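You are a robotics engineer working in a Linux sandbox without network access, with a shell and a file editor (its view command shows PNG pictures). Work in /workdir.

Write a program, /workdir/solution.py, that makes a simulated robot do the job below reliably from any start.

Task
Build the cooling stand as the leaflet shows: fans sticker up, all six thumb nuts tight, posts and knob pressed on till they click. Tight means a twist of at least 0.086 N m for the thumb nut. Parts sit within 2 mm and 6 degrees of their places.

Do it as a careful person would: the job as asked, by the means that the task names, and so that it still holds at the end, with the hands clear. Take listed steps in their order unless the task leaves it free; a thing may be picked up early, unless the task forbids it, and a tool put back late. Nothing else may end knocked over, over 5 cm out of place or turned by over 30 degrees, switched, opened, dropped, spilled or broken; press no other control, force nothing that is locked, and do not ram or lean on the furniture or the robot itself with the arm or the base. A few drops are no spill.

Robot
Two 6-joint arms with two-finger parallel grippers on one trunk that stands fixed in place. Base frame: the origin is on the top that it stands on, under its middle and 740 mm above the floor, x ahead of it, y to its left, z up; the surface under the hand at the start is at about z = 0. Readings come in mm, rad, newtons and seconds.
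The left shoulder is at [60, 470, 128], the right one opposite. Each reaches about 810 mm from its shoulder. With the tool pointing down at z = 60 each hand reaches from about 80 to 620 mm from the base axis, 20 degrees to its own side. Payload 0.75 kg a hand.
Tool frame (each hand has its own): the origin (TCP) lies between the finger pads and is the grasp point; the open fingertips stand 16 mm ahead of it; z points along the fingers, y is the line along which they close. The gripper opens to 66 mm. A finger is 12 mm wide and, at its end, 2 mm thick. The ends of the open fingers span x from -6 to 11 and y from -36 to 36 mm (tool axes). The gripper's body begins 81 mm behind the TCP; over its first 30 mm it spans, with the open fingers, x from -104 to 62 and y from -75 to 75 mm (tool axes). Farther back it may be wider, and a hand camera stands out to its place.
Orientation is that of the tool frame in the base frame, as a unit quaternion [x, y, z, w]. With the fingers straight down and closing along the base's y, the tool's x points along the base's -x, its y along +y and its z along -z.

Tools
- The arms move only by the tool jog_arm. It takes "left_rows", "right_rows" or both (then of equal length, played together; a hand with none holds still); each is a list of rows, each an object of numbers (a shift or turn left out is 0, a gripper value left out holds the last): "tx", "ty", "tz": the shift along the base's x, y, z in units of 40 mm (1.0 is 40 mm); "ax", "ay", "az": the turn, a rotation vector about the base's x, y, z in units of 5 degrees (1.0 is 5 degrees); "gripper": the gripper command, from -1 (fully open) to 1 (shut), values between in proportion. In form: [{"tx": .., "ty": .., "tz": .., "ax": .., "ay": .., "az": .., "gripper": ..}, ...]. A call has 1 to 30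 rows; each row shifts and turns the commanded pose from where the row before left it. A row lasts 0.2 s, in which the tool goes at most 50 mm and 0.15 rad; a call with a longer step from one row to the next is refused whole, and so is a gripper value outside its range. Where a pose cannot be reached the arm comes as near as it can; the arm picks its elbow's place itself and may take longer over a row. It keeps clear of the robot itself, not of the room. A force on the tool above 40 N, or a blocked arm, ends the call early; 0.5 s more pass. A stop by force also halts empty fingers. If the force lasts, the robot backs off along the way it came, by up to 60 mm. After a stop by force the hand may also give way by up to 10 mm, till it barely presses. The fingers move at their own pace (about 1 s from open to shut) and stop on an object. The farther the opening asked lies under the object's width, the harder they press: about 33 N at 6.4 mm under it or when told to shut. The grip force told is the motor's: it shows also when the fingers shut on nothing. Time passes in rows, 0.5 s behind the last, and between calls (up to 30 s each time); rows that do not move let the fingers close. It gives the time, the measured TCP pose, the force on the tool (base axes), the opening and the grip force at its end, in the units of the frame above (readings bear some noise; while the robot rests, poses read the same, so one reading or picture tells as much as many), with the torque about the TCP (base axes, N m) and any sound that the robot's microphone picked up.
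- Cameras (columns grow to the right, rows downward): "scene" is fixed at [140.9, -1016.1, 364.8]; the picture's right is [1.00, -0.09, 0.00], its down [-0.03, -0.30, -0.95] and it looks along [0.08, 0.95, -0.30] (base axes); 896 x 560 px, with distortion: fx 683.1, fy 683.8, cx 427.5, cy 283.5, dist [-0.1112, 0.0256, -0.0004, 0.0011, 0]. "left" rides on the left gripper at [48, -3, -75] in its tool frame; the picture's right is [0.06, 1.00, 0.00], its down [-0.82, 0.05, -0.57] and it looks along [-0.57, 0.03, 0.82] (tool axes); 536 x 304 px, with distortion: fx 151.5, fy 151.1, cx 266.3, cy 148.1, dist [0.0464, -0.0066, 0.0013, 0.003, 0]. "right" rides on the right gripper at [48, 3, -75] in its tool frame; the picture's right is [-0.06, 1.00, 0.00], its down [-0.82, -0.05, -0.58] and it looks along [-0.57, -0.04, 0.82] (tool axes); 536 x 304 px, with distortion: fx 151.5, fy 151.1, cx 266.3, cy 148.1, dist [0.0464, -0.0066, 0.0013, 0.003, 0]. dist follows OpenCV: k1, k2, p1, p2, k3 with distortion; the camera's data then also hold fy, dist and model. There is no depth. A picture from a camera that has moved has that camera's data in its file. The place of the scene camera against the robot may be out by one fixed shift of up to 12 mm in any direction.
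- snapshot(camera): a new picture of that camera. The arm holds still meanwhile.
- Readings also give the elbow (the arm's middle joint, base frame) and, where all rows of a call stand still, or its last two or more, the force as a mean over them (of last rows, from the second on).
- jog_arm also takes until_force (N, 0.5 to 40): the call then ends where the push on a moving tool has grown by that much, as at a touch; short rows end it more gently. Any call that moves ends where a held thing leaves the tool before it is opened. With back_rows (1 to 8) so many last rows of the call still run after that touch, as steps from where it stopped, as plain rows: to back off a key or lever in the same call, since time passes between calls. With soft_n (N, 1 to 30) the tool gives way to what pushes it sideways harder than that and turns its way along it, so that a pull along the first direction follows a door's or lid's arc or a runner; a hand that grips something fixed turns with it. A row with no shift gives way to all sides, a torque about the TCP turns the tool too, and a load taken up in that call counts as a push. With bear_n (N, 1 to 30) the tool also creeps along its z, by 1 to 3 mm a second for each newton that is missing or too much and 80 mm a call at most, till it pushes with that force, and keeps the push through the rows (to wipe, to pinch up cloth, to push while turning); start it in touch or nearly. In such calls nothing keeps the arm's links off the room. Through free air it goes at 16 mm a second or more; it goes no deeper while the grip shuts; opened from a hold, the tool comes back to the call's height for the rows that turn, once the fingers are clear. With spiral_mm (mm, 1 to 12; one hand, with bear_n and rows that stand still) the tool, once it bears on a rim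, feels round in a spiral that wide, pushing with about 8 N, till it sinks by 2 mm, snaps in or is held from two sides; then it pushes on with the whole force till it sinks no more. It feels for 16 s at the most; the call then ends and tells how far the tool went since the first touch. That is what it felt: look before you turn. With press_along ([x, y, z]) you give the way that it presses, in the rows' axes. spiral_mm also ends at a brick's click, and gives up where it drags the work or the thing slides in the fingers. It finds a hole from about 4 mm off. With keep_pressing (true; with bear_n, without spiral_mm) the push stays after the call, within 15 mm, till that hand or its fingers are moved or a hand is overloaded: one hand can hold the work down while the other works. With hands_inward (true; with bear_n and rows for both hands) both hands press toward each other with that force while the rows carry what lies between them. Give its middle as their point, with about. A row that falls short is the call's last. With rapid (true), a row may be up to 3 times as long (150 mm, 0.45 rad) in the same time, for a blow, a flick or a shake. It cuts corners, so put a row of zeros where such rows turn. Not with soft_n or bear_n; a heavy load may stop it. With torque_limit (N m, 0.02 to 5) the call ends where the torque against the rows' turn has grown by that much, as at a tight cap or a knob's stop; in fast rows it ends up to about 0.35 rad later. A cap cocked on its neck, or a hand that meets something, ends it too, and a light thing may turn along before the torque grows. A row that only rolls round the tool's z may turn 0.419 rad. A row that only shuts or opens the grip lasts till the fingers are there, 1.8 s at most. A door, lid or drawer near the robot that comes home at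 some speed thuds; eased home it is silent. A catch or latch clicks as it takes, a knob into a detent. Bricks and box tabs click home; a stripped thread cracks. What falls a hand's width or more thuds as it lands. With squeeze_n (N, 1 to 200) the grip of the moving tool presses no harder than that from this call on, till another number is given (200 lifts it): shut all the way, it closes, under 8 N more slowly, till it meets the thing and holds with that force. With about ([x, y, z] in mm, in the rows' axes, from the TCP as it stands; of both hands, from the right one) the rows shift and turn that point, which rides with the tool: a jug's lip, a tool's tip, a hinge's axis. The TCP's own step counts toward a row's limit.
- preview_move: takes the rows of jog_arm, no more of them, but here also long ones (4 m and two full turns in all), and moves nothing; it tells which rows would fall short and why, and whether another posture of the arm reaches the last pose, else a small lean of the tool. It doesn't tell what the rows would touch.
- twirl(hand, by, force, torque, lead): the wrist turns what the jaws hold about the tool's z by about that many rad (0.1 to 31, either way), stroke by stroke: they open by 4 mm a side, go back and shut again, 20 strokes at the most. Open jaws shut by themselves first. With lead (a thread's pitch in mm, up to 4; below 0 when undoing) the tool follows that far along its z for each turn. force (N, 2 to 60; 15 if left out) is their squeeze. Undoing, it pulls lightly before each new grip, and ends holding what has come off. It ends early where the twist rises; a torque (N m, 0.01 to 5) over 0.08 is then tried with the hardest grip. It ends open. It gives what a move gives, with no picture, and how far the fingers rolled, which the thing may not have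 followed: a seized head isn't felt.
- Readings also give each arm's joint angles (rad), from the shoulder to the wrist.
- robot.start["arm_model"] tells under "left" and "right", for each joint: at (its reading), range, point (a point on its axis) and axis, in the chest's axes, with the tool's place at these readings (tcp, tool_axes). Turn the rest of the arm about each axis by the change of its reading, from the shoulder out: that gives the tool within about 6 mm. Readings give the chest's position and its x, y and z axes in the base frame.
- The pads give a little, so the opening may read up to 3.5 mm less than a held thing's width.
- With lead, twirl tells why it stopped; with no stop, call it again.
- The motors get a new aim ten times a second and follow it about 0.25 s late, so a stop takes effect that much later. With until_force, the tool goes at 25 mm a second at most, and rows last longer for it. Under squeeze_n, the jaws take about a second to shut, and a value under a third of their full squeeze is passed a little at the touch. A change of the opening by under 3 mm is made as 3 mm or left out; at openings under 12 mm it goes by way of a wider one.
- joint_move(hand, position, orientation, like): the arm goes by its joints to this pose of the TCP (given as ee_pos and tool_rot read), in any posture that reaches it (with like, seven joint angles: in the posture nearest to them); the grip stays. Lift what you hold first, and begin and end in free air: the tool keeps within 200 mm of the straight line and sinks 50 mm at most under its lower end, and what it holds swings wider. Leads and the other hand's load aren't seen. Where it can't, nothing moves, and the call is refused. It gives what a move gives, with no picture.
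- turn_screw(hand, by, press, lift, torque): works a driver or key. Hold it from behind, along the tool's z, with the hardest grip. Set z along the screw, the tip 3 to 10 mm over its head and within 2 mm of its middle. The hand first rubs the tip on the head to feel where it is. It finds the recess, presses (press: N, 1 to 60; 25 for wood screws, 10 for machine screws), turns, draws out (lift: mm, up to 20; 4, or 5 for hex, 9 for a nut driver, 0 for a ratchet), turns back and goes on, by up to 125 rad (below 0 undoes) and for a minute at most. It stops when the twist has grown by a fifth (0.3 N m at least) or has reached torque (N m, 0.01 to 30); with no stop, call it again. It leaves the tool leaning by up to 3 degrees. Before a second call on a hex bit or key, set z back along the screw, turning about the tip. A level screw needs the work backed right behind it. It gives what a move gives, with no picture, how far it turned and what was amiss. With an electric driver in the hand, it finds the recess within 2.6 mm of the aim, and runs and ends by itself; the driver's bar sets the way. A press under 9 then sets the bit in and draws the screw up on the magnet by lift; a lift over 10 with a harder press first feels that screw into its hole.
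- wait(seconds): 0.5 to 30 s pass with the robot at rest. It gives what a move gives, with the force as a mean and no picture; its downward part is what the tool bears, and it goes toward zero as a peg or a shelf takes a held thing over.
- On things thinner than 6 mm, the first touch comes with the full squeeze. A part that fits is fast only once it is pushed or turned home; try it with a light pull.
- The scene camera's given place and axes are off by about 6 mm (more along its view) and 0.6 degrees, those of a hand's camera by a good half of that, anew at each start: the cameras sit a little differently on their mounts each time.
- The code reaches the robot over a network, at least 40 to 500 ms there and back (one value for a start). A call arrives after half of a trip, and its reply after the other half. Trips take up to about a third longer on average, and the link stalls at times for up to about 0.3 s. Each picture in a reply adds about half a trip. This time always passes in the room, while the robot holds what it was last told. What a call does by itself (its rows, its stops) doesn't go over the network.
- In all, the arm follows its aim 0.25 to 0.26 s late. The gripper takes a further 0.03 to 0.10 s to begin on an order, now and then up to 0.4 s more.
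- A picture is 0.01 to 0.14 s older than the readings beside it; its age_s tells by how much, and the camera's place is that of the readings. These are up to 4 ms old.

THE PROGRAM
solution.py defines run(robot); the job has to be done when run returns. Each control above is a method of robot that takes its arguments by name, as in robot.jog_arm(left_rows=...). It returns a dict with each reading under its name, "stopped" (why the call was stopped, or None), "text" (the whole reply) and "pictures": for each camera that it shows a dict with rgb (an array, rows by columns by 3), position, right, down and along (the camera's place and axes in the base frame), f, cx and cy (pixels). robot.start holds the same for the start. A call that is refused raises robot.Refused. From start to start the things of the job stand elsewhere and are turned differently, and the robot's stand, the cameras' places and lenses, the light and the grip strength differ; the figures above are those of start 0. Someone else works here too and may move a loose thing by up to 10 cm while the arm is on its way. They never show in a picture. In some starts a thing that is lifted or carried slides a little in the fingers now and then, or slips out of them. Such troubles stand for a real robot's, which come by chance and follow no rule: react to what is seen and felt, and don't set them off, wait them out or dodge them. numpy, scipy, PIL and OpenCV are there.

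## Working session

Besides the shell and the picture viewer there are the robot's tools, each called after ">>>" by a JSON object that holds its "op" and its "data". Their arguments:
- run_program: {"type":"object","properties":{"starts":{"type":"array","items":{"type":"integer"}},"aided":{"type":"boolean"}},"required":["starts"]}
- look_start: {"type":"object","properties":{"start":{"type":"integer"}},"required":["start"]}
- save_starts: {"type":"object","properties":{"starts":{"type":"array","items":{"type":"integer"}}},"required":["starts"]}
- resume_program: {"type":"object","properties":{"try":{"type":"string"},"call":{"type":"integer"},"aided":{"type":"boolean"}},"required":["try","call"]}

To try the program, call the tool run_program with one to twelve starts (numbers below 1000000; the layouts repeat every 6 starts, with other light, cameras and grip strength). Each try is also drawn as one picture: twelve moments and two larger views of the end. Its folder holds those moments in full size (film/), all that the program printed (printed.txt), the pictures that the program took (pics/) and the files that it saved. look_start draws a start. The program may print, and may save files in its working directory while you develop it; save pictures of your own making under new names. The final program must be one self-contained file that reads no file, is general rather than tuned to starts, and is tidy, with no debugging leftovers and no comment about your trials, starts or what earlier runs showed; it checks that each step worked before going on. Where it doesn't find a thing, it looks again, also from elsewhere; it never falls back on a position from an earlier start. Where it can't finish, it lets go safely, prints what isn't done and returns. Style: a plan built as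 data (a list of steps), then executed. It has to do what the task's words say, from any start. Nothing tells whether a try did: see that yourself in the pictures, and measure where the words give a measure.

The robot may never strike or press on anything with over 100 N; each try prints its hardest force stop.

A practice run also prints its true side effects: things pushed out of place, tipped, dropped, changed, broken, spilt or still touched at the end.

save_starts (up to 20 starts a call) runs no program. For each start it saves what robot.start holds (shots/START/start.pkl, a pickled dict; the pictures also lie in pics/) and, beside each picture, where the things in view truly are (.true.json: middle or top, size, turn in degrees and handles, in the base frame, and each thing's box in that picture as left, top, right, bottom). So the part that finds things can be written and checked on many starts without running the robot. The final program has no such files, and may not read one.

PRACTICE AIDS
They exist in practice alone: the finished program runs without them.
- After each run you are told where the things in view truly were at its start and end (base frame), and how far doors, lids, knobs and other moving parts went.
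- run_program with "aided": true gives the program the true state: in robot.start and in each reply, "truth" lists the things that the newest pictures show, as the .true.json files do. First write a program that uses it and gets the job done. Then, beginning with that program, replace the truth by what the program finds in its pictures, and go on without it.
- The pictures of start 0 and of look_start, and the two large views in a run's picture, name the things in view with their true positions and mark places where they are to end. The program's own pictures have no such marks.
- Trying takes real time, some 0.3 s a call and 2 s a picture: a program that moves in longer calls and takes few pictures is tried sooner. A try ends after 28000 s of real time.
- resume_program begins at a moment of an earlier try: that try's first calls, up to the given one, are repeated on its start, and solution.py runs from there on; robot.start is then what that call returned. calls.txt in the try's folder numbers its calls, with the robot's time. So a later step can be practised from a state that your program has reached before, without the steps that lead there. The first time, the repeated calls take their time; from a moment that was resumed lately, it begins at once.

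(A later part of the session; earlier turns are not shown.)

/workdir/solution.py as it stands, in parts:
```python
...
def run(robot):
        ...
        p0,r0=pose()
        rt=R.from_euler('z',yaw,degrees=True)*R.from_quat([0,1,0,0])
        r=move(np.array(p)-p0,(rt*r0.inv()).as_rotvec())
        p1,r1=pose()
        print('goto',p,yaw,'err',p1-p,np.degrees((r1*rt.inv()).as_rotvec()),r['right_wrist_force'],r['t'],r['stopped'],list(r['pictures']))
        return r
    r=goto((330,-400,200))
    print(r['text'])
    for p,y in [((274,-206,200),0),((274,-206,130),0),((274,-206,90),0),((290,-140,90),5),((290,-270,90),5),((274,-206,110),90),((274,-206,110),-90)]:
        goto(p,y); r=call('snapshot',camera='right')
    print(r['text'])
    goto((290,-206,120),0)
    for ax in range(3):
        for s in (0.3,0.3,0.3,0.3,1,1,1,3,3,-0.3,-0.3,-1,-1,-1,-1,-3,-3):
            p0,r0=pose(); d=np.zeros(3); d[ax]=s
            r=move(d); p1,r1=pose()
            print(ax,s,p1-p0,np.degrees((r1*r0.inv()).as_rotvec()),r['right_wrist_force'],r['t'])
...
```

>>> {"op": "run_program", "data": {"starts": [0]}}

```text
start 0: the program crashed; ended at 13 s after 14 calls; force stops 0; side effects: none; picture: runs/003_start0/film.png
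truly, at the start (base frame, mm): cooling stand base middle [274.0, -206.0, 31.0], turned -85.0 degrees; dust filter middle [198.0, 60.0, 4.0], turned -81.0 degrees; white fan middle [104.0, -21.0, 8.0], turned -71.0 degrees; finger guard middle [268.0, -420.0, 11.0], turned -84.0 degrees; dust filter middle [309.0, 107.0, 4.0], turned -69.0 degrees; white fan middle [280.0, 4.0, 8.0], turned -89.0 degrees; finger guard middle [349.0, -411.0, 11.0], turned -84.0 degrees; dust filter middle [406.0, 96.0, 4.0], turned -80.0 degrees; white fan middle [421.0, -31.0, 8.0], turned -92.0 degrees; finger guard middle [431.0, -402.0, 11.0], turned -84.0 degrees; thumb nut middle [419.0, -179.0, 6.0], turned 127.0 degrees; thumb nut middle [399.0, -93.0, 6.0], turned 96.0 degrees; thumb nut middle [384.0, -168.0, 6.0], turned 99.0 degrees; thumb nut middle [405.0, -246.0, 6.0], turned 80.0 degrees; thumb nut middle [447.0, -247.0, 6.0], turned 80.0 degrees; thumb nut middle [422.0, -313.0, 6.0], turned 66.0 degrees
truly, at the end (base frame, mm): cooling stand base middle [274.0, -206.0, 31.0], turned -85.0 degrees; dust filter middle [198.0, 60.0, 4.0], turned -81.0 degrees; white fan middle [104.0, -21.0, 8.0], turned -71.0 degrees; finger guard middle [268.0, -420.0, 11.0], turned -84.0 degrees; dust filter middle [309.0, 107.0, 4.0], turned -69.0 degrees; white fan middle [280.0, 4.0, 8.0], turned -89.0 degrees; finger guard middle [349.0, -411.0, 11.0], turned -84.0 degrees; dust filter middle [406.0, 96.0, 4.0], turned -80.0 degrees; white fan middle [421.0, -31.0, 8.0], turned -92.0 degrees; finger guard middle [431.0, -402.0, 11.0], turned -84.0 degrees; thumb nut middle [419.0, -179.0, 6.0], turned 127.0 degrees; thumb nut middle [399.0, -93.0, 6.0], turned 96.0 degrees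; thumb nut middle [384.0, -168.0, 6.0], turned 99.0 degrees; thumb nut middle [405.0, -246.0, 6.0], turned 80.0 degrees; thumb nut middle [447.0, -247.0, 6.0], turned 80.0 degrees; thumb nut middle [422.0, -313.0, 6.0], turned 66.0 degrees
goto (330, -400, 200) 0 err [ 1.7 -1.3 -0.9] [-0.229  0.802  0.   ] [12.3, 2.2, 5.0] 1.4 None []
t: 1.4
left_ee_pos: [291.1, -6.8, 209.7]
left_tool_rot: [0.0, 1.0, 0.013, -0.006]
left_wrist_force: [0.4, 0.6, -3.5]
left_moment: [-0.28, -0.03, -0.04]
left_gripper_width: 66.0
left_grip_force: 0.0
left_joint angles: [1.119, 0.841, 0.0, 0.297, 0.0, 2.032, 1.119]
left_elbow: [175.0, 233.1, 284.1]
right_ee_pos: [331.7, -401.3, 199.1]
right_tool_rot: [0.0, 1.0, -0.002, -0.007]
right_wrist_force: [12.3, 2.2, 5.0]
right_moment: [-0.05, 0.35, 0.02]
right_gripper_width: 66.0
right_grip_force: 0.0
right_joint angles: [0.248, -0.244, 0.0, 1.93, 0.0, 1.47, 0.246]
right_elbow: [45.9, -474.0, 433.8]
right joints allow a turn about the tool's z of: [2.793, -3.316]
chest position: [0.0, -0.2, 128.1]
chest axes: [[1.0, 0.0, 0.0], [0.0, 1.0, 0.0], [0.0, 0.0, 1.0]]
goto (274, -206, 200) 0 err [-1.4 -3.6  1.8] [-0.344 -1.031  0.   ] [-7.1, -10.2, -5.2] 3.7 None []
goto (274, -206, 130) 0 err [1.2 3.  4.3] [ 0.344 -0.917 -0.115] [0.9, 2.7, 5.2] 5.0 None []
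goto (274, -206, 90) 0 err [-1.1  1.2  1.1] [0.115 0.    0.115] [0.4, 2.0, 6.1] 6.0 None []
goto (290, -140, 90) 5 err [-1.5 -4.  -5.8] [-0.483  0.552 -0.3  ] [-7.2, -11.8, -2.8] 7.3 None []
goto (290, -270, 90) 5 err [ 1.   4.8 -3.1] [-0.846  0.995  0.273] [9.4, 9.2, 0.1] 9.2 None []
goto (274, -206, 110) 90 err [ 0.5 -4.9  2.8] [ 1.053  1.378 -0.486] [-7.6, -9.8, -3.0] 12.9 None []
Traceback (most recent call last):
  File "solution.py", line 30, in run
    goto(p,y); r=call('snapshot',camera='right')
    ~~~~^^^^^
  File "solution.py", line 23, in goto
    r=move(np.array(p)-p0,(rt*r0.inv()).as_rotvec())
  File "solution.py", line 19, in move
    return call('jog_arm',right_rows=[row]*n,**k)
  File "solution.py", line 9, in call
    r=getattr(robot,name)(**k)
Refused: the rows must be a list of 1 to 30 entries
```

```bash
cd /workdir; sed -i 's/((274,-206,110),90),((274,-206,110),-90)/((274,-206,110),80),((274,-206,110),-70)/' solution.py
```

```text
(no output)
```

>>> {"op": "run_program", "data": {"starts": [0], "aided": true}}

```text
start 0: the program ran to its end; ended at 84 s after 95 calls; force stops 0; side effects: none; picture: runs/004_start0/film.png
truly, at the start (base frame, mm): cooling stand base middle [274.0, -206.0, 31.0], turned -85.0 degrees; dust filter middle [198.0, 60.0, 4.0], turned -81.0 degrees; white fan middle [104.0, -21.0, 8.0], turned -71.0 degrees; finger guard middle [268.0, -420.0, 11.0], turned -84.0 degrees; dust filter middle [309.0, 107.0, 4.0], turned -69.0 degrees; white fan middle [280.0, 4.0, 8.0], turned -89.0 degrees; finger guard middle [349.0, -411.0, 11.0], turned -84.0 degrees; dust filter middle [406.0, 96.0, 4.0], turned -80.0 degrees; white fan middle [421.0, -31.0, 8.0], turned -92.0 degrees; finger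 guard middle [431.0, -402.0, 11.0], turned -84.0 degrees; thumb nut middle [419.0, -179.0, 6.0], turned 127.0 degrees; thumb nut middle [399.0, -93.0, 6.0], turned 96.0 degrees; thumb nut middle [384.0, -168.0, 6.0], turned 99.0 degrees; thumb nut middle [405.0, -246.0, 6.0], turned 80.0 degrees; thumb nut middle [447.0, -247.0, 6.0], turned 80.0 degrees; thumb nut middle [422.0, -313.0, 6.0], turned 66.0 degrees
truly, at the end (base frame, mm): cooling stand base middle [274.0, -206.0, 31.0], turned -85.0 degrees; dust filter middle [198.0, 60.0, 4.0], turned -81.0 degrees; white fan middle [104.0, -21.0, 8.0], turned -71.0 degrees; finger guard middle [268.0, -420.0, 11.0], turned -84.0 degrees; dust filter middle [309.0, 107.0, 4.0], turned -69.0 degrees; white fan middle [280.0, 4.0, 8.0], turned -89.0 degrees; finger guard middle [349.0, -411.0, 11.0], turned -84.0 degrees; dust filter middle [406.0, 96.0, 4.0], turned -80.0 degrees; white fan middle [421.0, -31.0, 8.0], turned -92.0 degrees; finger guard middle [431.0, -402.0, 11.0], turned -84.0 degrees; thumb nut middle [419.0, -179.0, 6.0], turned 127.0 degrees; thumb nut middle [399.0, -93.0, 6.0], turned 96.0 degrees; thumb nut middle [384.0, -168.0, 6.0], turned 99.0 degrees; thumb nut middle [405.0, -246.0, 6.0], turned 80.0 degrees; thumb nut middle [447.0, -247.0, 6.0], turned 80.0 degrees; thumb nut middle [422.0, -313.0, 6.0], turned 66.0 degrees
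9  0.   ] [6.7, 9.2, 1.4] 47.8
2 0.3 [ 0.2 -0.3 -0.1] [0. 0. 0.] [5.7, 8.7, 1.9] 48.6
2 0.3 [ 0.1 -0.9 -0.2] [-0.115  0.     0.001] [6.9, 9.3, 0.6] 49.3
2 0.3 [-0.1 -0.2  0. ] [0. 0. 0.] [5.3, 8.2, -0.5] 50.1
2 0.3 [ 0.  -0.1  0. ] [ 0.     0.115 -0.001] [6.1, 7.8, -1.6] 50.8
2 1 [-0.4 -0.2  0. ] [-0.115  0.     0.002] [4.9, 5.8, -2.8] 51.6
2 1 [-0.3 -0.4  0.1] [-0.115  0.115  0.001] [4.9, 7.1, -4.4] 52.4
2 1 [-0.2 -0.6  0.8] [ 0.     0.115 -0.001] [4.5, 6.8, -4.5] 53.1
2 3 [-1.2 -1.5  0.2] [-0.344  0.229  0.004] [-1.2, -0.1, -9.1] 53.9
2 3 [0.2 0.3 3.3] [0. 0. 0.] [-0.7, 0.9, -8.8] 54.7
2 -0.3 [0.2 0.1 0.4] [0. 0. 0.] [-0.5, 1.3, -8.0] 55.4
2 -0.3 [0.1 0.1 0.4] [ 0.115  0.    -0.002] [-0.1, 0.9, -8.4] 56.2
2 -1 [0.1 0.1 0.2] [-0.115 -0.115  0.003] [3.8, 4.7, -4.3] 57.0
2 -1 [0.2 0.1 0.1] [-0.002 -0.001 -0.115] [5.2, 6.6, -1.6] 57.7
2 -1 [0.5 0.6 0. ] [ 0.229 -0.115 -0.003] [4.2, 6.6, -0.4] 58.5
2 -1 [0.4 0.3 0. ] [ 0.114 -0.115 -0.001] [4.4, 6.1, 0.1] 59.2
2 -3 [ 0.4  0.4 -1.4] [ 0.343 -0.229 -0.003] [7.6, 8.6, 2.6] 60.0
2 -3 [ 0.1  0.3 -1.6] [ 0.114 -0.229 -0.   ] [6.2, 7.8, 3.9] 60.8
goto (349, -411, 120) 0 err [-1.4  1.3 -1.9] [0.458 0.688 0.   ] [9.4, 2.3, -1.2] 63.1 None []
goto (349, -411, 45) 0 err [ 0.5 -1.5  9.8] [ 0.688 -1.146 -0.115] [1.5, 1.0, 5.7] 64.4 None []
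goto (349, -411, 120) 0 err [ -2.9  -0.6 -14.8] [-0.573  1.604  0.229] [-0.6, -1.7, -8.9] 65.7 None []
goto (400, -246, 120) 0 err [ 0.5 -1.5  8.8] [ 0.229 -1.031  0.   ] [-11.5, -8.7, -4.7] 67.7 None []
goto (400, -246, 40) 0 err [3.  0.9 4.4] [ 0.115 -0.802 -0.115] [3.2, 0.6, 5.2] 69.2 None []
goto (400, -246, 120) 0 err [ -3.7  -1.4 -20.2] [-1.146  1.719 -0.229] [-0.2, -1.5, -8.9] 70.7 None []
goto (280, 4, 120) 0 err [  53.2 -109.9    6.4] [ 0.229 -0.344  0.115] [-9.9, -13.5, -5.0] 72.7 None []
goto (280, 4, 45) 0 err [  52.6 -108.9   80.3] [ 0.    -0.229  0.115] [-9.4, -13.4, -4.1] 73.6 None []
goto (280, 4, 120) 0 err [  52.8 -108.4    5.1] [ 0.115 -0.229  0.115] [-9.0, -13.8, -3.1] 74.4 None []
goto (390, -130, 120) 0 err [-3.3  1.8  0.4] [ 0.115 -0.458  0.229] [-12.9, -13.1, -5.0] 75.7 None []
goto (390, -130, 50) 0 err [3.4 1.4 4.9] [ 0.115 -0.229  0.   ] [2.0, 2.8, 5.3] 77.1 None []
goto (390, -130, 150) 0 err [ -1.8  -3.5 -22.5] [-1.948  1.833 -0.115] [-1.4, -1.6, -8.1] 78.6 None []
goto (260, -500, 150) 0 err [ 5.   4.5 19.9] [ 2.062 -1.031  0.229] [11.6, -1.7, 2.6] 82.4 None []
goto (260, -500, 90) 0 err [-2.7 -0.2  5.5] [ 0.344 -0.802 -0.115] [1.0, -2.8, 7.3] 83.9 None []
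```

```bash
cd /workdir; sed -n 20,95p runs/004_start0/printed.txt; ls runs/004_start0 runs/004_start0/pics | head -30; python3 -c "
from PIL import Image
import glob
fs=sorted(glob.glob('runs/004_start0/pics/*_right.png'))[1:]
print(fs)
W=Image.new('RGB',(536*4,304*6))
for i,f in enumerate(fs): W.paste(Image.open(f),((i%4)*536,(i//4)*304))
W.save('v/hands.png')
"
```

```text
chest position: [0.0, -0.2, 128.1]
chest axes: [[1.0, 0.0, 0.0], [0.0, 1.0, 0.0], [0.0, 0.0, 1.0]]
goto (274, -206, 200) 0 err [-1.4 -3.6  1.8] [-0.344 -1.031  0.   ] [-7.1, -10.2, -5.2] 3.7 None []
goto (274, -206, 130) 0 err [1.3 3.2 4.4] [ 0.344 -0.917  0.115] [0.3, 3.2, 5.2] 5.0 None []
goto (274, -206, 90) 0 err [-1.   0.8  1. ] [ 0.115  0.    -0.115] [0.5, 1.9, 6.1] 6.1 None []
goto (290, -140, 90) 5 err [-2.  -3.9 -5.7] [-0.593  0.433 -0.529] [-7.0, -11.8, -2.7] 7.3 None []
goto (290, -270, 90) 5 err [ 1.7  4.9 -2.5] [-0.508  1.125  0.616] [9.3, 8.8, 0.5] 9.2 None []
goto (274, -206, 110) 80 err [-1.2 -3.6  2.5] [ 1.068  1.046 -0.8  ] [-7.5, -9.9, -3.1] 12.4 None []
goto (274, -206, 110) -70 err [-2.8 -1.2  0.7] [-1.202  0.282  0.617] [-6.3, -10.3, -3.3] 18.5 None []
taken
goto (290, -206, 120) 0 err [-0.6  1.3 -0.2] [ 0.     1.031 -0.229] [-9.4, -9.1, -3.5] 21.7 None []
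0 0.3 [0.2 0.1 0. ] [-0.114  0.     0.116] [-8.9, -8.6, -4.2] 22.5
0 0.3 [0.1 0.2 0.1] [ 0.115 -0.    -0.001] [-7.9, -8.3, -3.8] 23.2
0 0.3 [ 0.1 -0.4  0.2] [-0.114  0.     0.116] [-8.8, -9.9, -5.3] 24.0
0 0.3 [ 0.1  0.1 -0.4] [-0.115  0.115  0.001] [-9.3, -9.2, -2.8] 24.8
0 1 [ 0.9  0.1 -0.5] [0. 0. 0.] [-9.0, -9.5, -2.7] 25.5
0 1 [0.8 0.4 0.3] [ 0.115  0.    -0.001] [-8.4, -8.8, -3.8] 26.3
0 1 [ 0.9  0.1 -0.5] [-0.115 -0.     0.001] [-9.4, -9.2, -3.2] 27.0
0 3 [3.4 0.4 0.6] [ 0.229 -0.115 -0.002] [-10.0, -8.7, -4.0] 27.8
0 3 [ 3.  -0.4  0. ] [-0.115  0.     0.001] [-9.7, -9.4, -2.7] 28.6
0 -0.3 [ 0.5 -0.1 -0.1] [0. 0. 0.] [-9.0, -8.5, -3.0] 29.3
0 -0.3 [0.2 0.1 0.2] [0. 0. 0.] [-6.3, -6.5, -3.6] 30.1
0 -1 [0.  0.1 0.1] [0. 0. 0.] [-3.3, -2.8, 0.3] 30.8
0 -1 [ 0.   0.  -0.1] [0. 0. 0.] [0.1, -1.5, 1.3] 31.6
0 -1 [-0.1  0.  -0.1] [0. 0. 0.] [4.8, 3.5, 4.0] 32.4
0 -1 [-1.1  0.9 -0.1] [ 0.     0.115 -0.   ] [4.7, 3.1, 3.6] 33.2
0 -3 [-3.2  0.  -2. ] [-0.23   0.114 -0.112] [6.4, 6.3, 3.6] 34.0
0 -3 [-3.  -0.3 -2.4] [-0.343  0.344  0.003] [9.2, 8.7, 2.4] 34.7
1 0.3 [-0.2 -0.1 -0.1] [0. 0. 0.] [9.2, 8.1, 2.1] 35.5
1 0.3 [-0.2  0.  -0.1] [0. 0. 0.] [7.6, 7.5, 1.5] 36.2
1 0.3 [-0.1 -0.1  0. ] [0.002 0.001 0.115] [8.6, 7.5, 2.6] 37.0
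1 0.3 [ 0.   0.  -0.1] [-0.002 -0.001 -0.115] [7.9, 5.8, 2.0] 37.8
1 1 [-0.7  0.6  0.1] [0.002 0.001 0.115] [3.4, 3.2, -0.1] 38.5
1 1 [0.  0.1 0.1] [ 0.    -0.115  0.001] [0.7, 0.7, -0.6] 39.4
1 1 [-0.2  0.3  0.1] [0. 0. 0.] [-0.9, -2.6, -2.2] 40.2
1 3 [-0.3  2.9  1.8] [ 0.229 -0.229 -0.002] [-5.9, -8.6, -4.5] 40.9
1 3 [0.  3.1 1.8] [ 0.344 -0.115 -0.003] [-7.3, -10.3, -2.8] 41.7
1 -0.3 [0.1 0.4 0.3] [ 0.    -0.115  0.   ] [-7.2, -10.7, -3.9] 42.5
1 -0.3 [ 0.1 -0.1  0. ] [0. 0. 0.] [-5.7, -7.0, -1.5] 43.2
1 -1 [0.  0.1 0. ] [0. 0. 0.] [-3.5, -3.9, 0.1] 44.0
1 -1 [0. 0. 0.] [0. 0. 0.] [-2.3, -1.5, -0.4] 44.8
1 -1 [0. 0. 0.] [0. 0. 0.] [1.3, 1.5, 0.6] 45.5
1 -1 [ 0.3 -0.5 -0.1] [0. 0. 0.] [3.5, 5.1, 2.0] 46.3
1 -3 [-0.4 -2.6 -2. ] [-0.344  0.229  0.003] [5.2, 8.4, 3.2] 47.1
1 -3 [ 0.2 -2.2 -1.8] [-0.115  0.229  0.   ] [6.7, 9.2, 1.4] 47.8
2 0.3 [ 0.2 -0.3 -0.1] [0. 0. 0.] [5.7, 8.7, 1.9] 48.6
2 0.3 [ 0.1 -0.9 -0.2] [-0.115  0.     0.001] [6.9, 9.3, 0.6] 49.3
2 0.3 [-0.1 -0.2  0. ] [0. 0. 0.] [5.3, 8.2, -0.5] 50.1
2 0.3 [ 0.  -0.1  0. ] [ 0.     0.115 -0.001] [6.1, 7.8, -1.6] 50.8
2 1 [-0.4 -0.2  0. ] [-0.115  0.     0.002] [4.9, 5.8, -2.8] 51.6
2 1 [-0.3 -0.4  0.1] [-0.115  0.115  0.001] [4.9, 7.1, -4.4] 52.4
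2 1 [-0.2 -0.6  0.8] [ 0.     0.115 -0.001] [4.5, 6.8, -4.5] 53.1
2 3 [-1.2 -1.5  0.2] [-0.344  0.229  0.004] [-1.2, -0.1, -9.1] 53.9
2 3 [0.2 0.3 3.3] [0. 0. 0.] [-0.7, 0.9, -8.8] 54.7
2 -0.3 [0.2 0.1 0.4] [0. 0. 0.] [-0.5, 1.3, -8.0] 55.4
2 -0.3 [0.1 0.1 0.4] [ 0.115  0.    -0.002] [-0.1, 0.9, -8.4] 56.2
2 -1 [0.1 0.1 0.2] [-0.115 -0.115  0.003] [3.8, 4.7, -4.3] 57.0
2 -1 [0.2 0.1 0.1] [-0.002 -0.001 -0.115] [5.2, 6.6, -1.6] 57.7
2 -1 [0.5 0.6 0. ] [ 0.229 -0.115 -0.003] [4.2, 6.6, -0.4] 58.5
2 -1 [0.4 0.3 0. ] [ 0.114 -0.115 -0.001] [4.4, 6.1, 0.1] 59.2
2 -3 [ 0.4  0.4 -1.4] [ 0.343 -0.229 -0.003] [7.6, 8.6, 2.6] 60.0
2 -3 [ 0.1  0.3 -1.6] [ 0.114 -0.229 -0.   ] [6.2, 7.8, 3.9] 60.8
goto (349, -411, 120) 0 err [-1.4  1.3 -1.9] [0.458 0.688 0.   ] [9.4, 2.3, -1.2] 63.1 None []
goto (349, -411, 45) 0 err [ 0.5 -1.5  9.8] [ 0.688 -1.146 -0.115] [1.5, 1.0, 5.7] 64.4 None []
goto (349, -411, 120) 0 err [ -2.9  -0.6 -14.8] [-0.573  1.604  0.229] [-0.6, -1.7, -8.9] 65.7 None []
goto (400, -246, 120) 0 err [ 0.5 -1.5  8.8] [ 0.229 -1.031  0.   ] [-11.5, -8.7, -4.7] 67.7 None []
goto (400, -246, 40) 0 err [3.  0.9 4.4] [ 0.115 -0.802 -0.115] [3.2, 0.6, 5.2] 69.2 None []
goto (400, -246, 120) 0 err [ -3.7  -1.4 -20.2] [-1.146  1.719 -0.229] [-0.2, -1.5, -8.9] 70.7 None []
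goto (280, 4, 120) 0 err [  53.2 -109.9    6.4] [ 0.229 -0.344  0.115] [-9.9, -13.5, -5.0] 72.7 None []
goto (280, 4, 45) 0 err [  52.6 -108.9   80.3] [ 0.    -0.229  0.115] [-9.4, -13.4, -4.1] 73.6 None []
goto (280, 4, 120) 0 err [  52.8 -108.4    5.1] [ 0.115 -0.229  0.115] [-9.0, -13.8, -3.1] 74.4 None []
goto (390, -130, 120) 0 err [-3.3  1.8  0.4] [ 0.115 -0.458  0.229] [-12.9, -13.1, -5.0] 75.7 None []
goto (390, -130, 50) 0 err [3.4 1.4 4.9] [ 0.115 -0.229  0.   ] [2.0, 2.8, 5.3] 77.1 None []
goto (390, -130, 150) 0 err [ -1.8  -3.5 -22.5] [-1.948  1.833 -0.115] [-1.4, -1.6, -8.1] 78.6 None []
goto (260, -500, 150) 0 err [ 5.   4.5 19.9] [ 2.062 -1.031  0.229] [11.6, -1.7, 2.6] 82.4 None []
goto (260, -500, 90) 0 err [-2.7 -0.2  5.5] [ 0.344 -0.802 -0.115] [1.0, -2.8, 7.3] 83.9 None []
runs/004_start0:
calls.txt
film
film.png
log.pkl
pics
printed.txt
solution.py

runs/004_start0/pics:
000_left.json
000_left.png
000_right.json
000_right.png
000_scene.json
000_scene.png
003_right.json
003_right.png
005_right.json
005_right.png
008_right.json
008_right.png
010_right.json
010_right.png
012_right.json
012_right.png
015_right.json
015_right.png
018_right.json
018_right.png
['runs/004_start0/pics/003_right.png', 'runs/004_start0/pics/005_right.png', 'runs/004_start0/pics/008_right.png', 'runs/004_start0/pics/010_right.png', 'runs/004_start0/pics/012_right.png', 'runs/004_start0/pics/015_right.png', 'runs/004_start0/pics/018_right.png', 'runs/004_start0/pics/080_right.png', 'runs/004_start0/pics/082_right.png', 'runs/004_start0/pics/084_right.png', 'runs/004_start0/pics/086_right.png', 'runs/004_start0/pics/089_right.png', 'runs/004_start0/pics/091_right.png', 'runs/004_start0/pics/093_right.png', 'runs/004_start0/pics/095_right.png', 'runs/004_start0/pics/098_right.png',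 'runs/004_start0/pics/100_right.png', 'runs/004_start0/pics/102_right.png', 'runs/004_start0/pics/104_right.png', 'runs/004_start0/pics/107_right.png', 'runs/004_start0/pics/109_right.png']
```

View /workdir/v/hands.png

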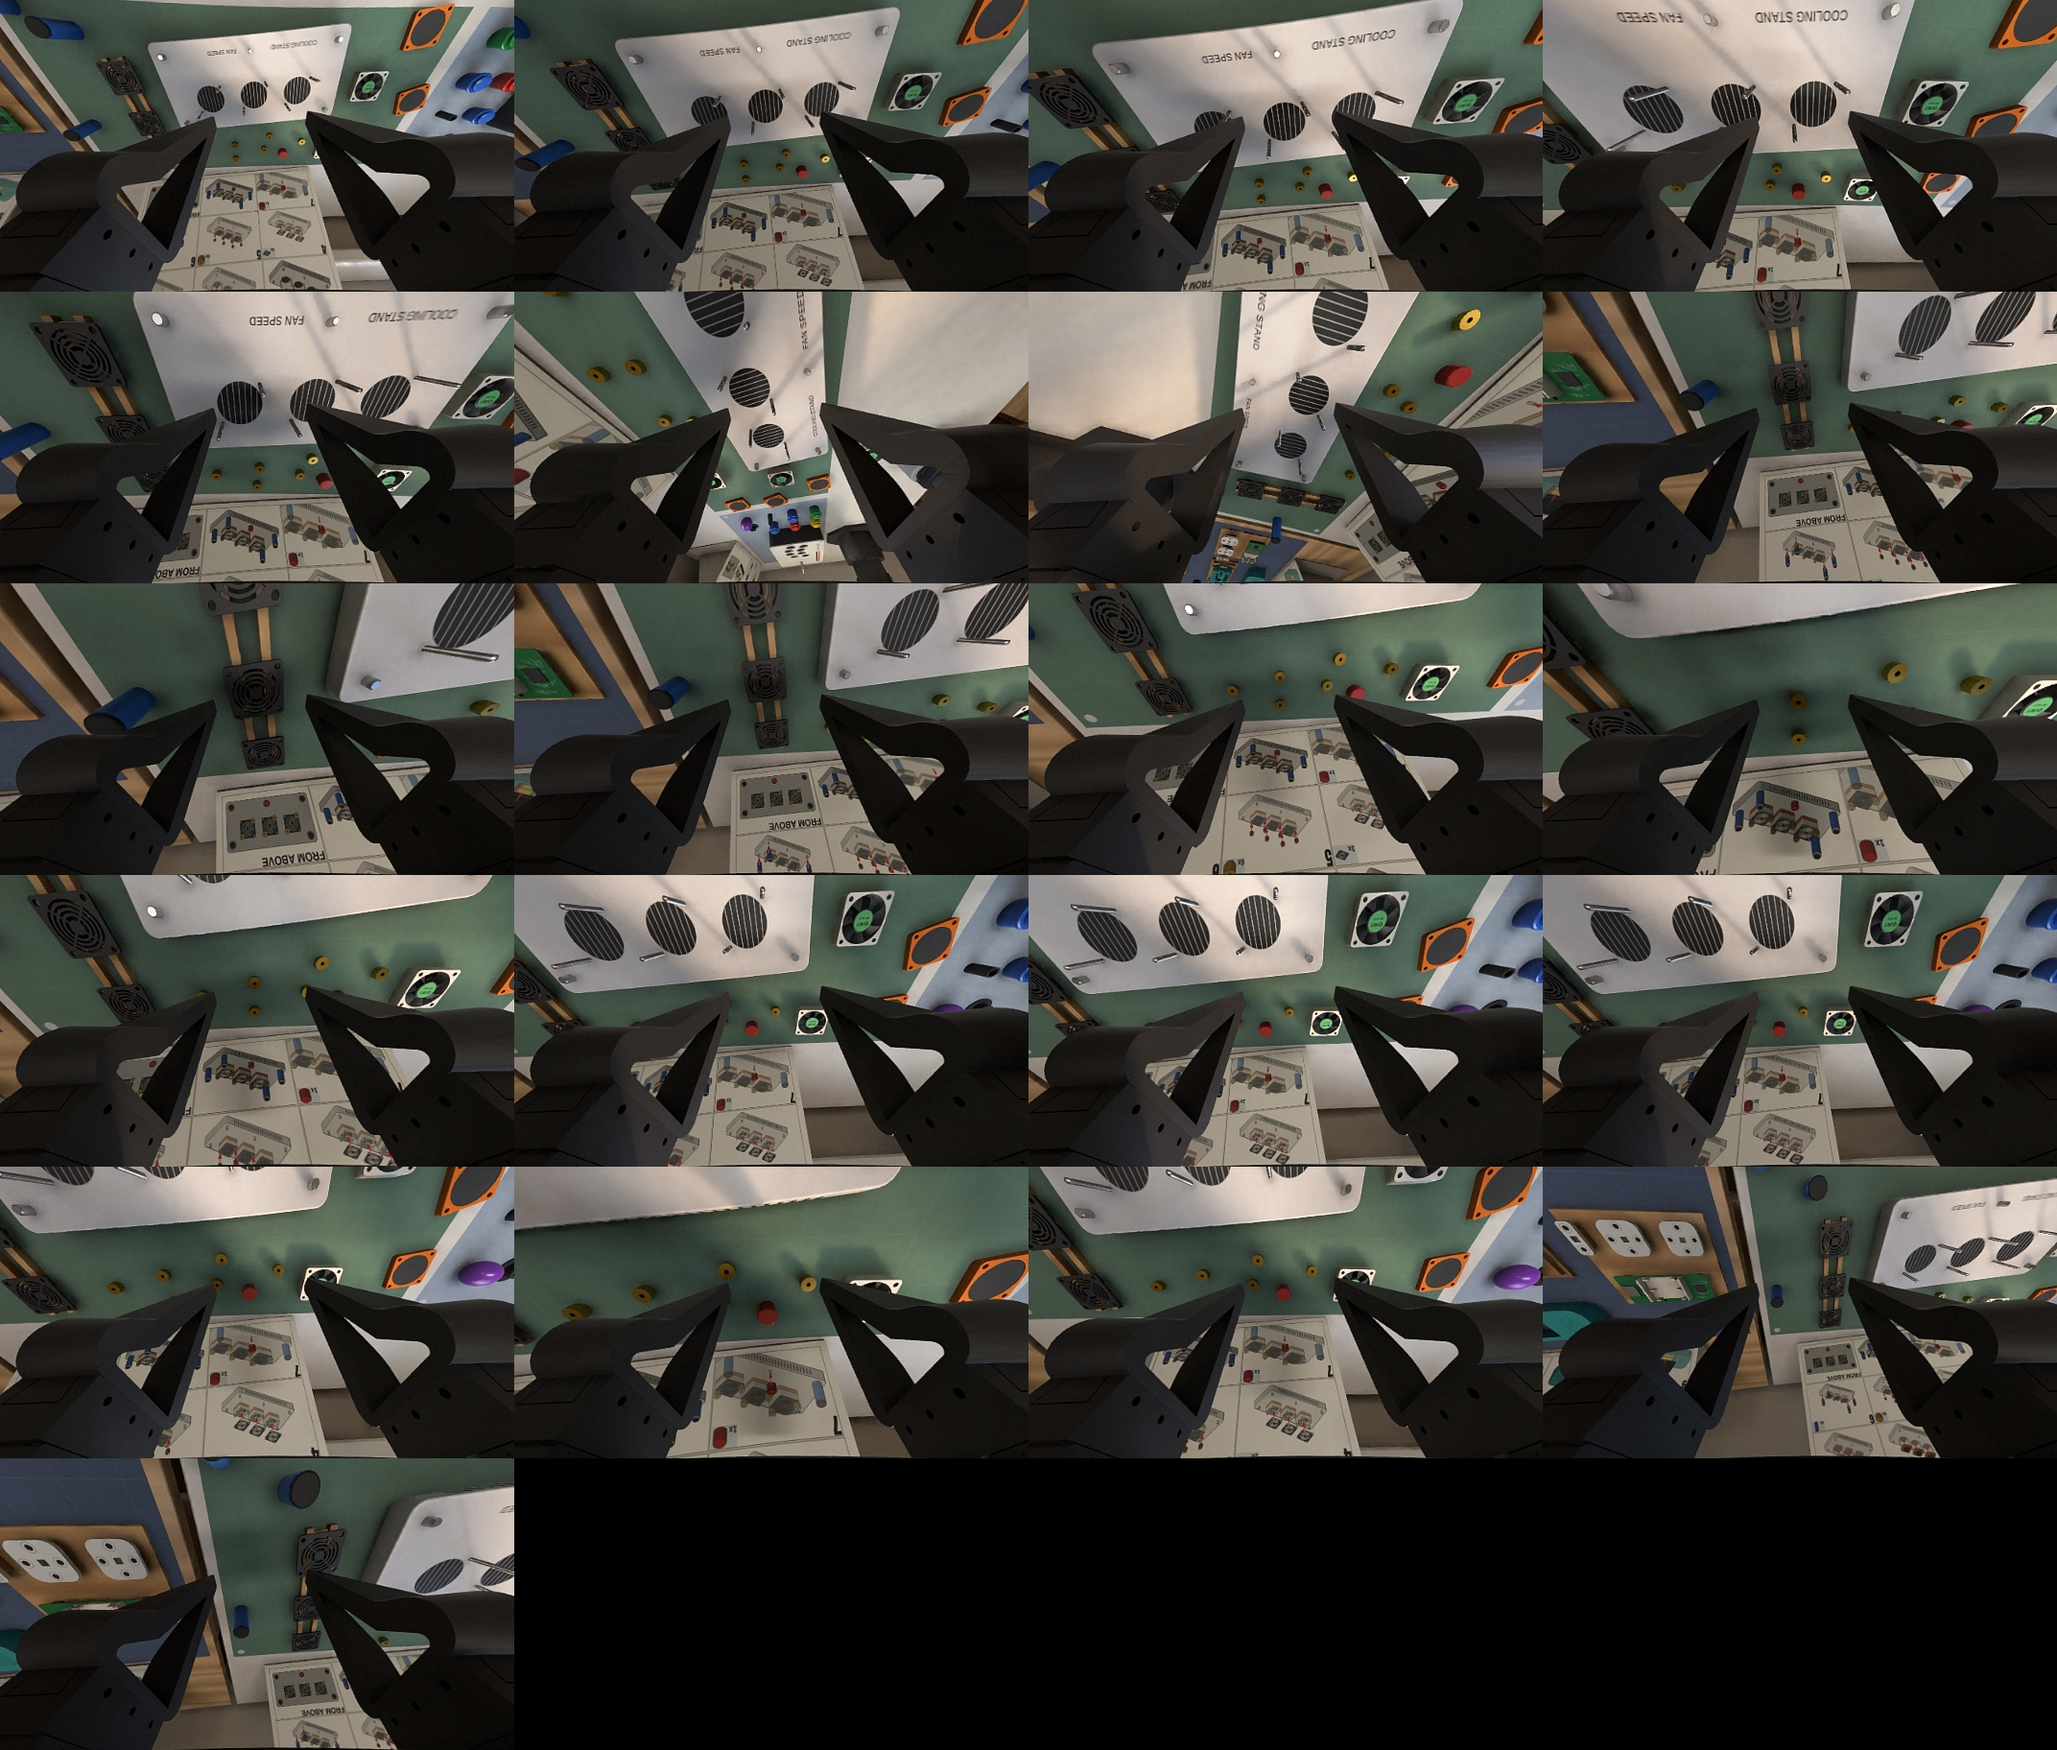

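```bash
cd /workdir; python3 -c "
from PIL import Image
p='runs/004_start0/pics/'
W=Image.new('RGB',(1600,1280))
W.paste(Image.open(p+'010_right.png').crop((60,0,460,160)).resize((1600,640),Image.BICUBIC),(0,0))
W.paste(Image.open(p+'082_right.png').crop((200,60,333,167)).resize((800,640),Image.BICUBIC),(0,640))
W.paste(Image.open(p+'102_right.png').crop((190,80,323,187)).resize((800,640),Image.BICUBIC),(800,640))
W.save('v/a.png')
"
```

```text
(no output)
```

View /workdir/v/a.png

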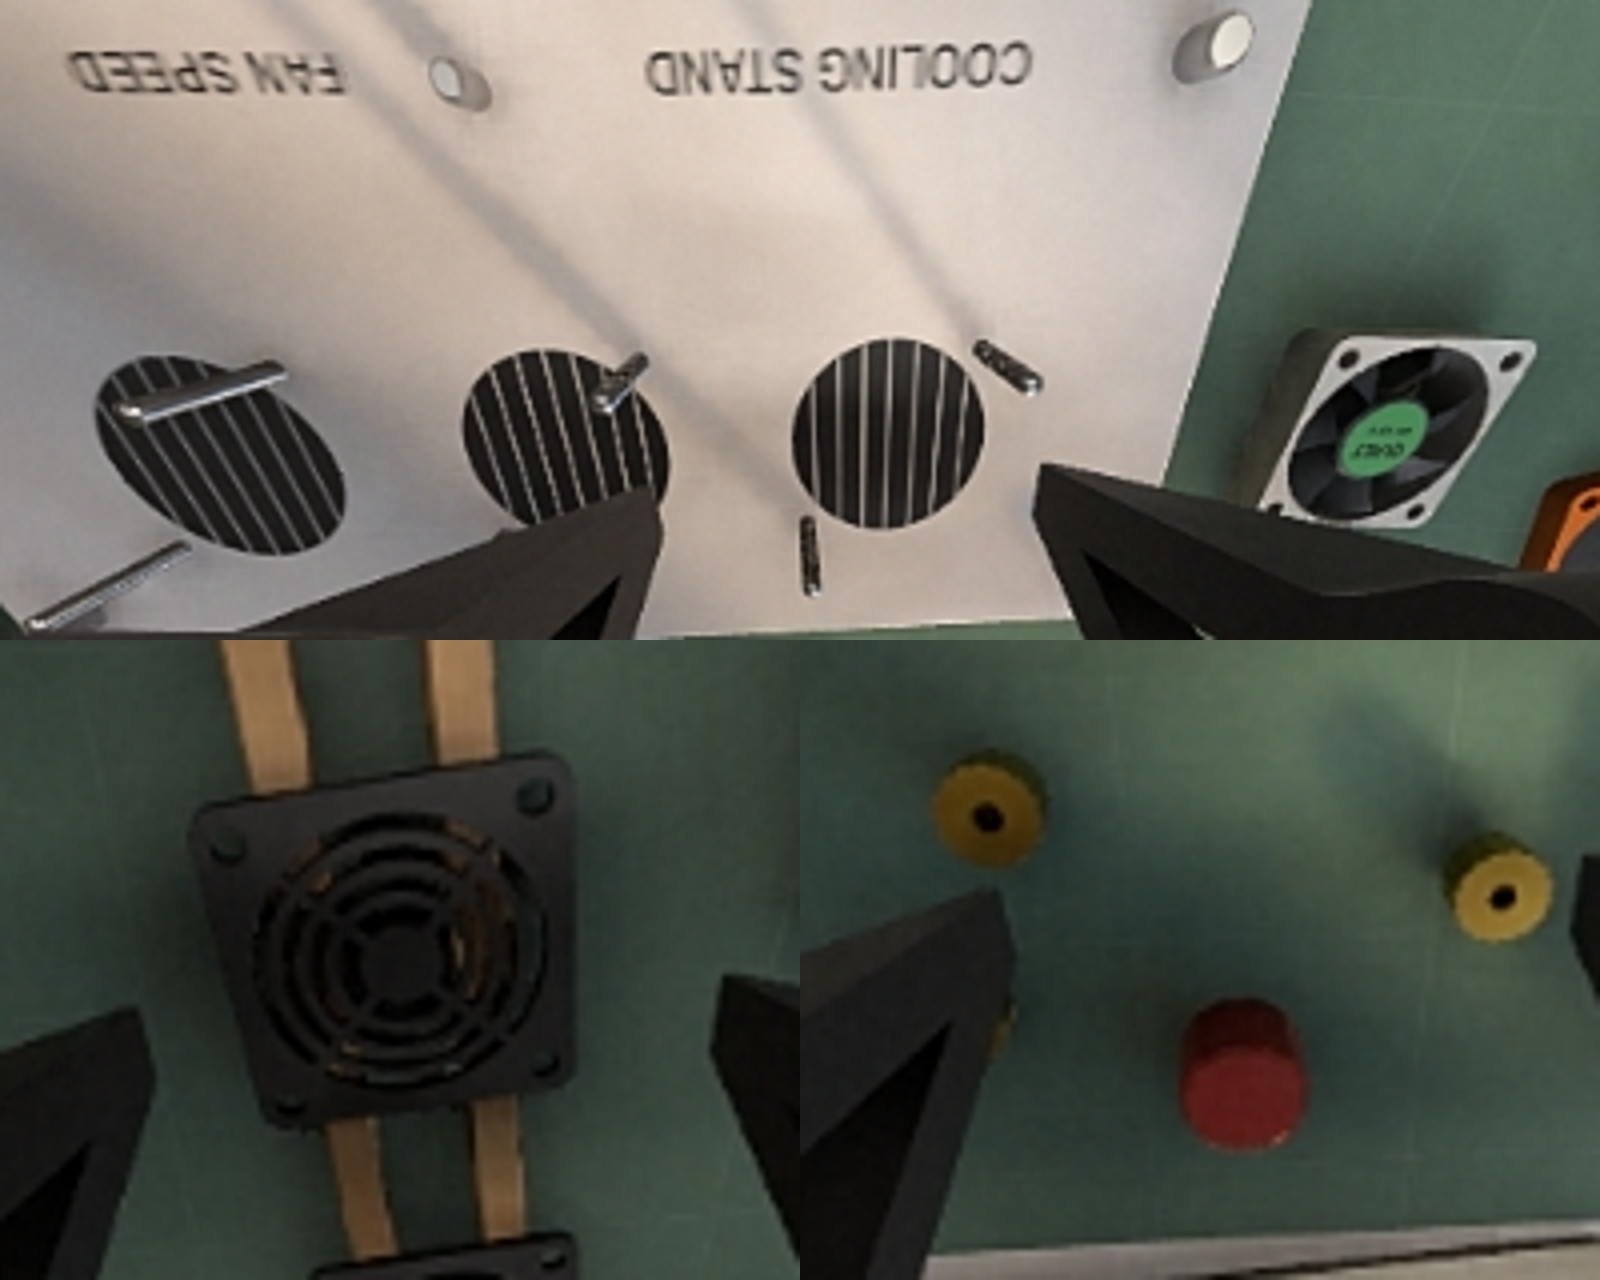

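```bash
cd /workdir; mkdir -p dev; cat > dev/lib0.py <<'E'
import numpy as np, cv2, json, pickle, glob
from scipy.spatial.transform import Rotation as Rot
np.set_printoptions(precision=3,suppress=True,linewidth=200)
def frame(p=(0,0,0),R=None):
    T=np.eye(4); T[:3,3]=p
    if R is not None: T[:3,:3]=R
    return T
def rz(a):
    c,s=np.cos(a),np.sin(a); return np.array([[c,-s,0],[s,c,0],[0,0,1.]])
def inv(T):
    return frame(-T[:3,:3].T@T[:3,3],T[:3,:3].T)
def apply(T,P): return np.asarray(P,float)@T[:3,:3].T+T[:3,3]
def twist(x): return frame(x[:3],Rot.from_rotvec(x[3:]).as_matrix())
def untwist(T): return np.r_[T[:3,3],Rot.from_matrix(T[:3,:3]).as_rotvec()]
def show(T):
    x=untwist(T); return np.r_[x[:3],np.degrees(x[3:])]
class Pic:
    def __init__(s,p):
        s.rgb=np.asarray(p['rgb']); s.f=np.array([p['f'],p.get('fy',p['f'])]); s.c=np.array([p['cx'],p['cy']]); s.dist=np.array(p.get('dist',[0]*5),float)
        R=np.c_[p['right'],p['down'],p['along']]; s.T=frame(p['position'],Rot.from_matrix(R).as_matrix())
        s.img=s.rgb.astype(np.float32); s.gray=s.img.mean(2)
    def project(s,X):
        X=np.asarray(X,float); z=np.maximum(X[...,2],1e-3); x=X[...,0]/z; y=X[...,1]/z
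        k1,k2,p1,p2,k3=s.dist; r2=np.minimum(x*x+y*y,5.5); k=1+r2*(k1+r2*(k2+r2*k3))
        return np.stack([x*k+2*p1*x*y+p2*(r2+2*x*x),y*k+p1*(r2+2*y*y)+2*p2*x*y],-1)*s.f+s.c
    def ray(s,uv):
        uv=np.asarray(uv,float); d=(uv-s.c)/s.f; x=d.copy()
        for _ in range(12):
            X=np.concatenate([x,np.ones(x.shape[:-1]+(1,))],-1); x=x+(uv-s.project(X))/s.f
        return np.concatenate([x,np.ones(x.shape[:-1]+(1,))],-1)
def sample(img,uv):
    uv=uv.astype(np.float32); return cv2.remap(img,uv[...,0],uv[...,1],cv2.INTER_CUBIC,borderMode=cv2.BORDER_CONSTANT)
def rectify(pic,T,x0,x1,y0,y1,res,z=0):
    xs=np.arange(x0,x1,res); ys=np.arange(y1,y0,-res); X,Y=np.meshgrid(xs,ys)
    return sample(pic.rgb,pic.project(apply(T,np.stack([X,Y,np.full_like(X,z)],-1))))
def loadlog(run):
    L=pickle.load(open(glob.glob(f'/workdir/runs/{run}*/log.pkl')[0],'rb')); return L
E
cat > dev/a1.py <<'E'
from lib0 import *
L=loadlog('004'); pics=[Pic(r['pictures']['right']) for n,k,r in L if n=='snapshot']
B=frame((274,-206,26),rz(np.radians(-85)))
out=[rectify(p,inv(p.T)@B,-180,180,-100,100,0.5) for p in (pics[0],pics[1],pics[3],pics[11])]
cv2.imwrite('../v/a.png',np.vstack([np.hstack(out[:2]),np.hstack(out[2:])])[...,::-1])
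print(L[3][2].keys(), L[2][2].keys())
E
cd dev; python3 a1.py
```

```text
dict_keys(['stopped', 'text', 't', 'left_ee_pos', 'left_tool_rot', 'left_wrist_force', 'left_moment', 'left_gripper_width', 'left_grip_force', 'left_joint angles', 'left_elbow', 'right_ee_pos', 'right_tool_rot', 'right_wrist_force', 'right_moment', 'right_gripper_width', 'right_grip_force', 'right_joint angles', 'right_elbow', "right joints allow a turn about the tool's z of", 'chest position', 'chest axes', 'truth', 'pictures']) dict_keys(['stopped', 'text', 'taken', 'truth', 'pictures'])
```

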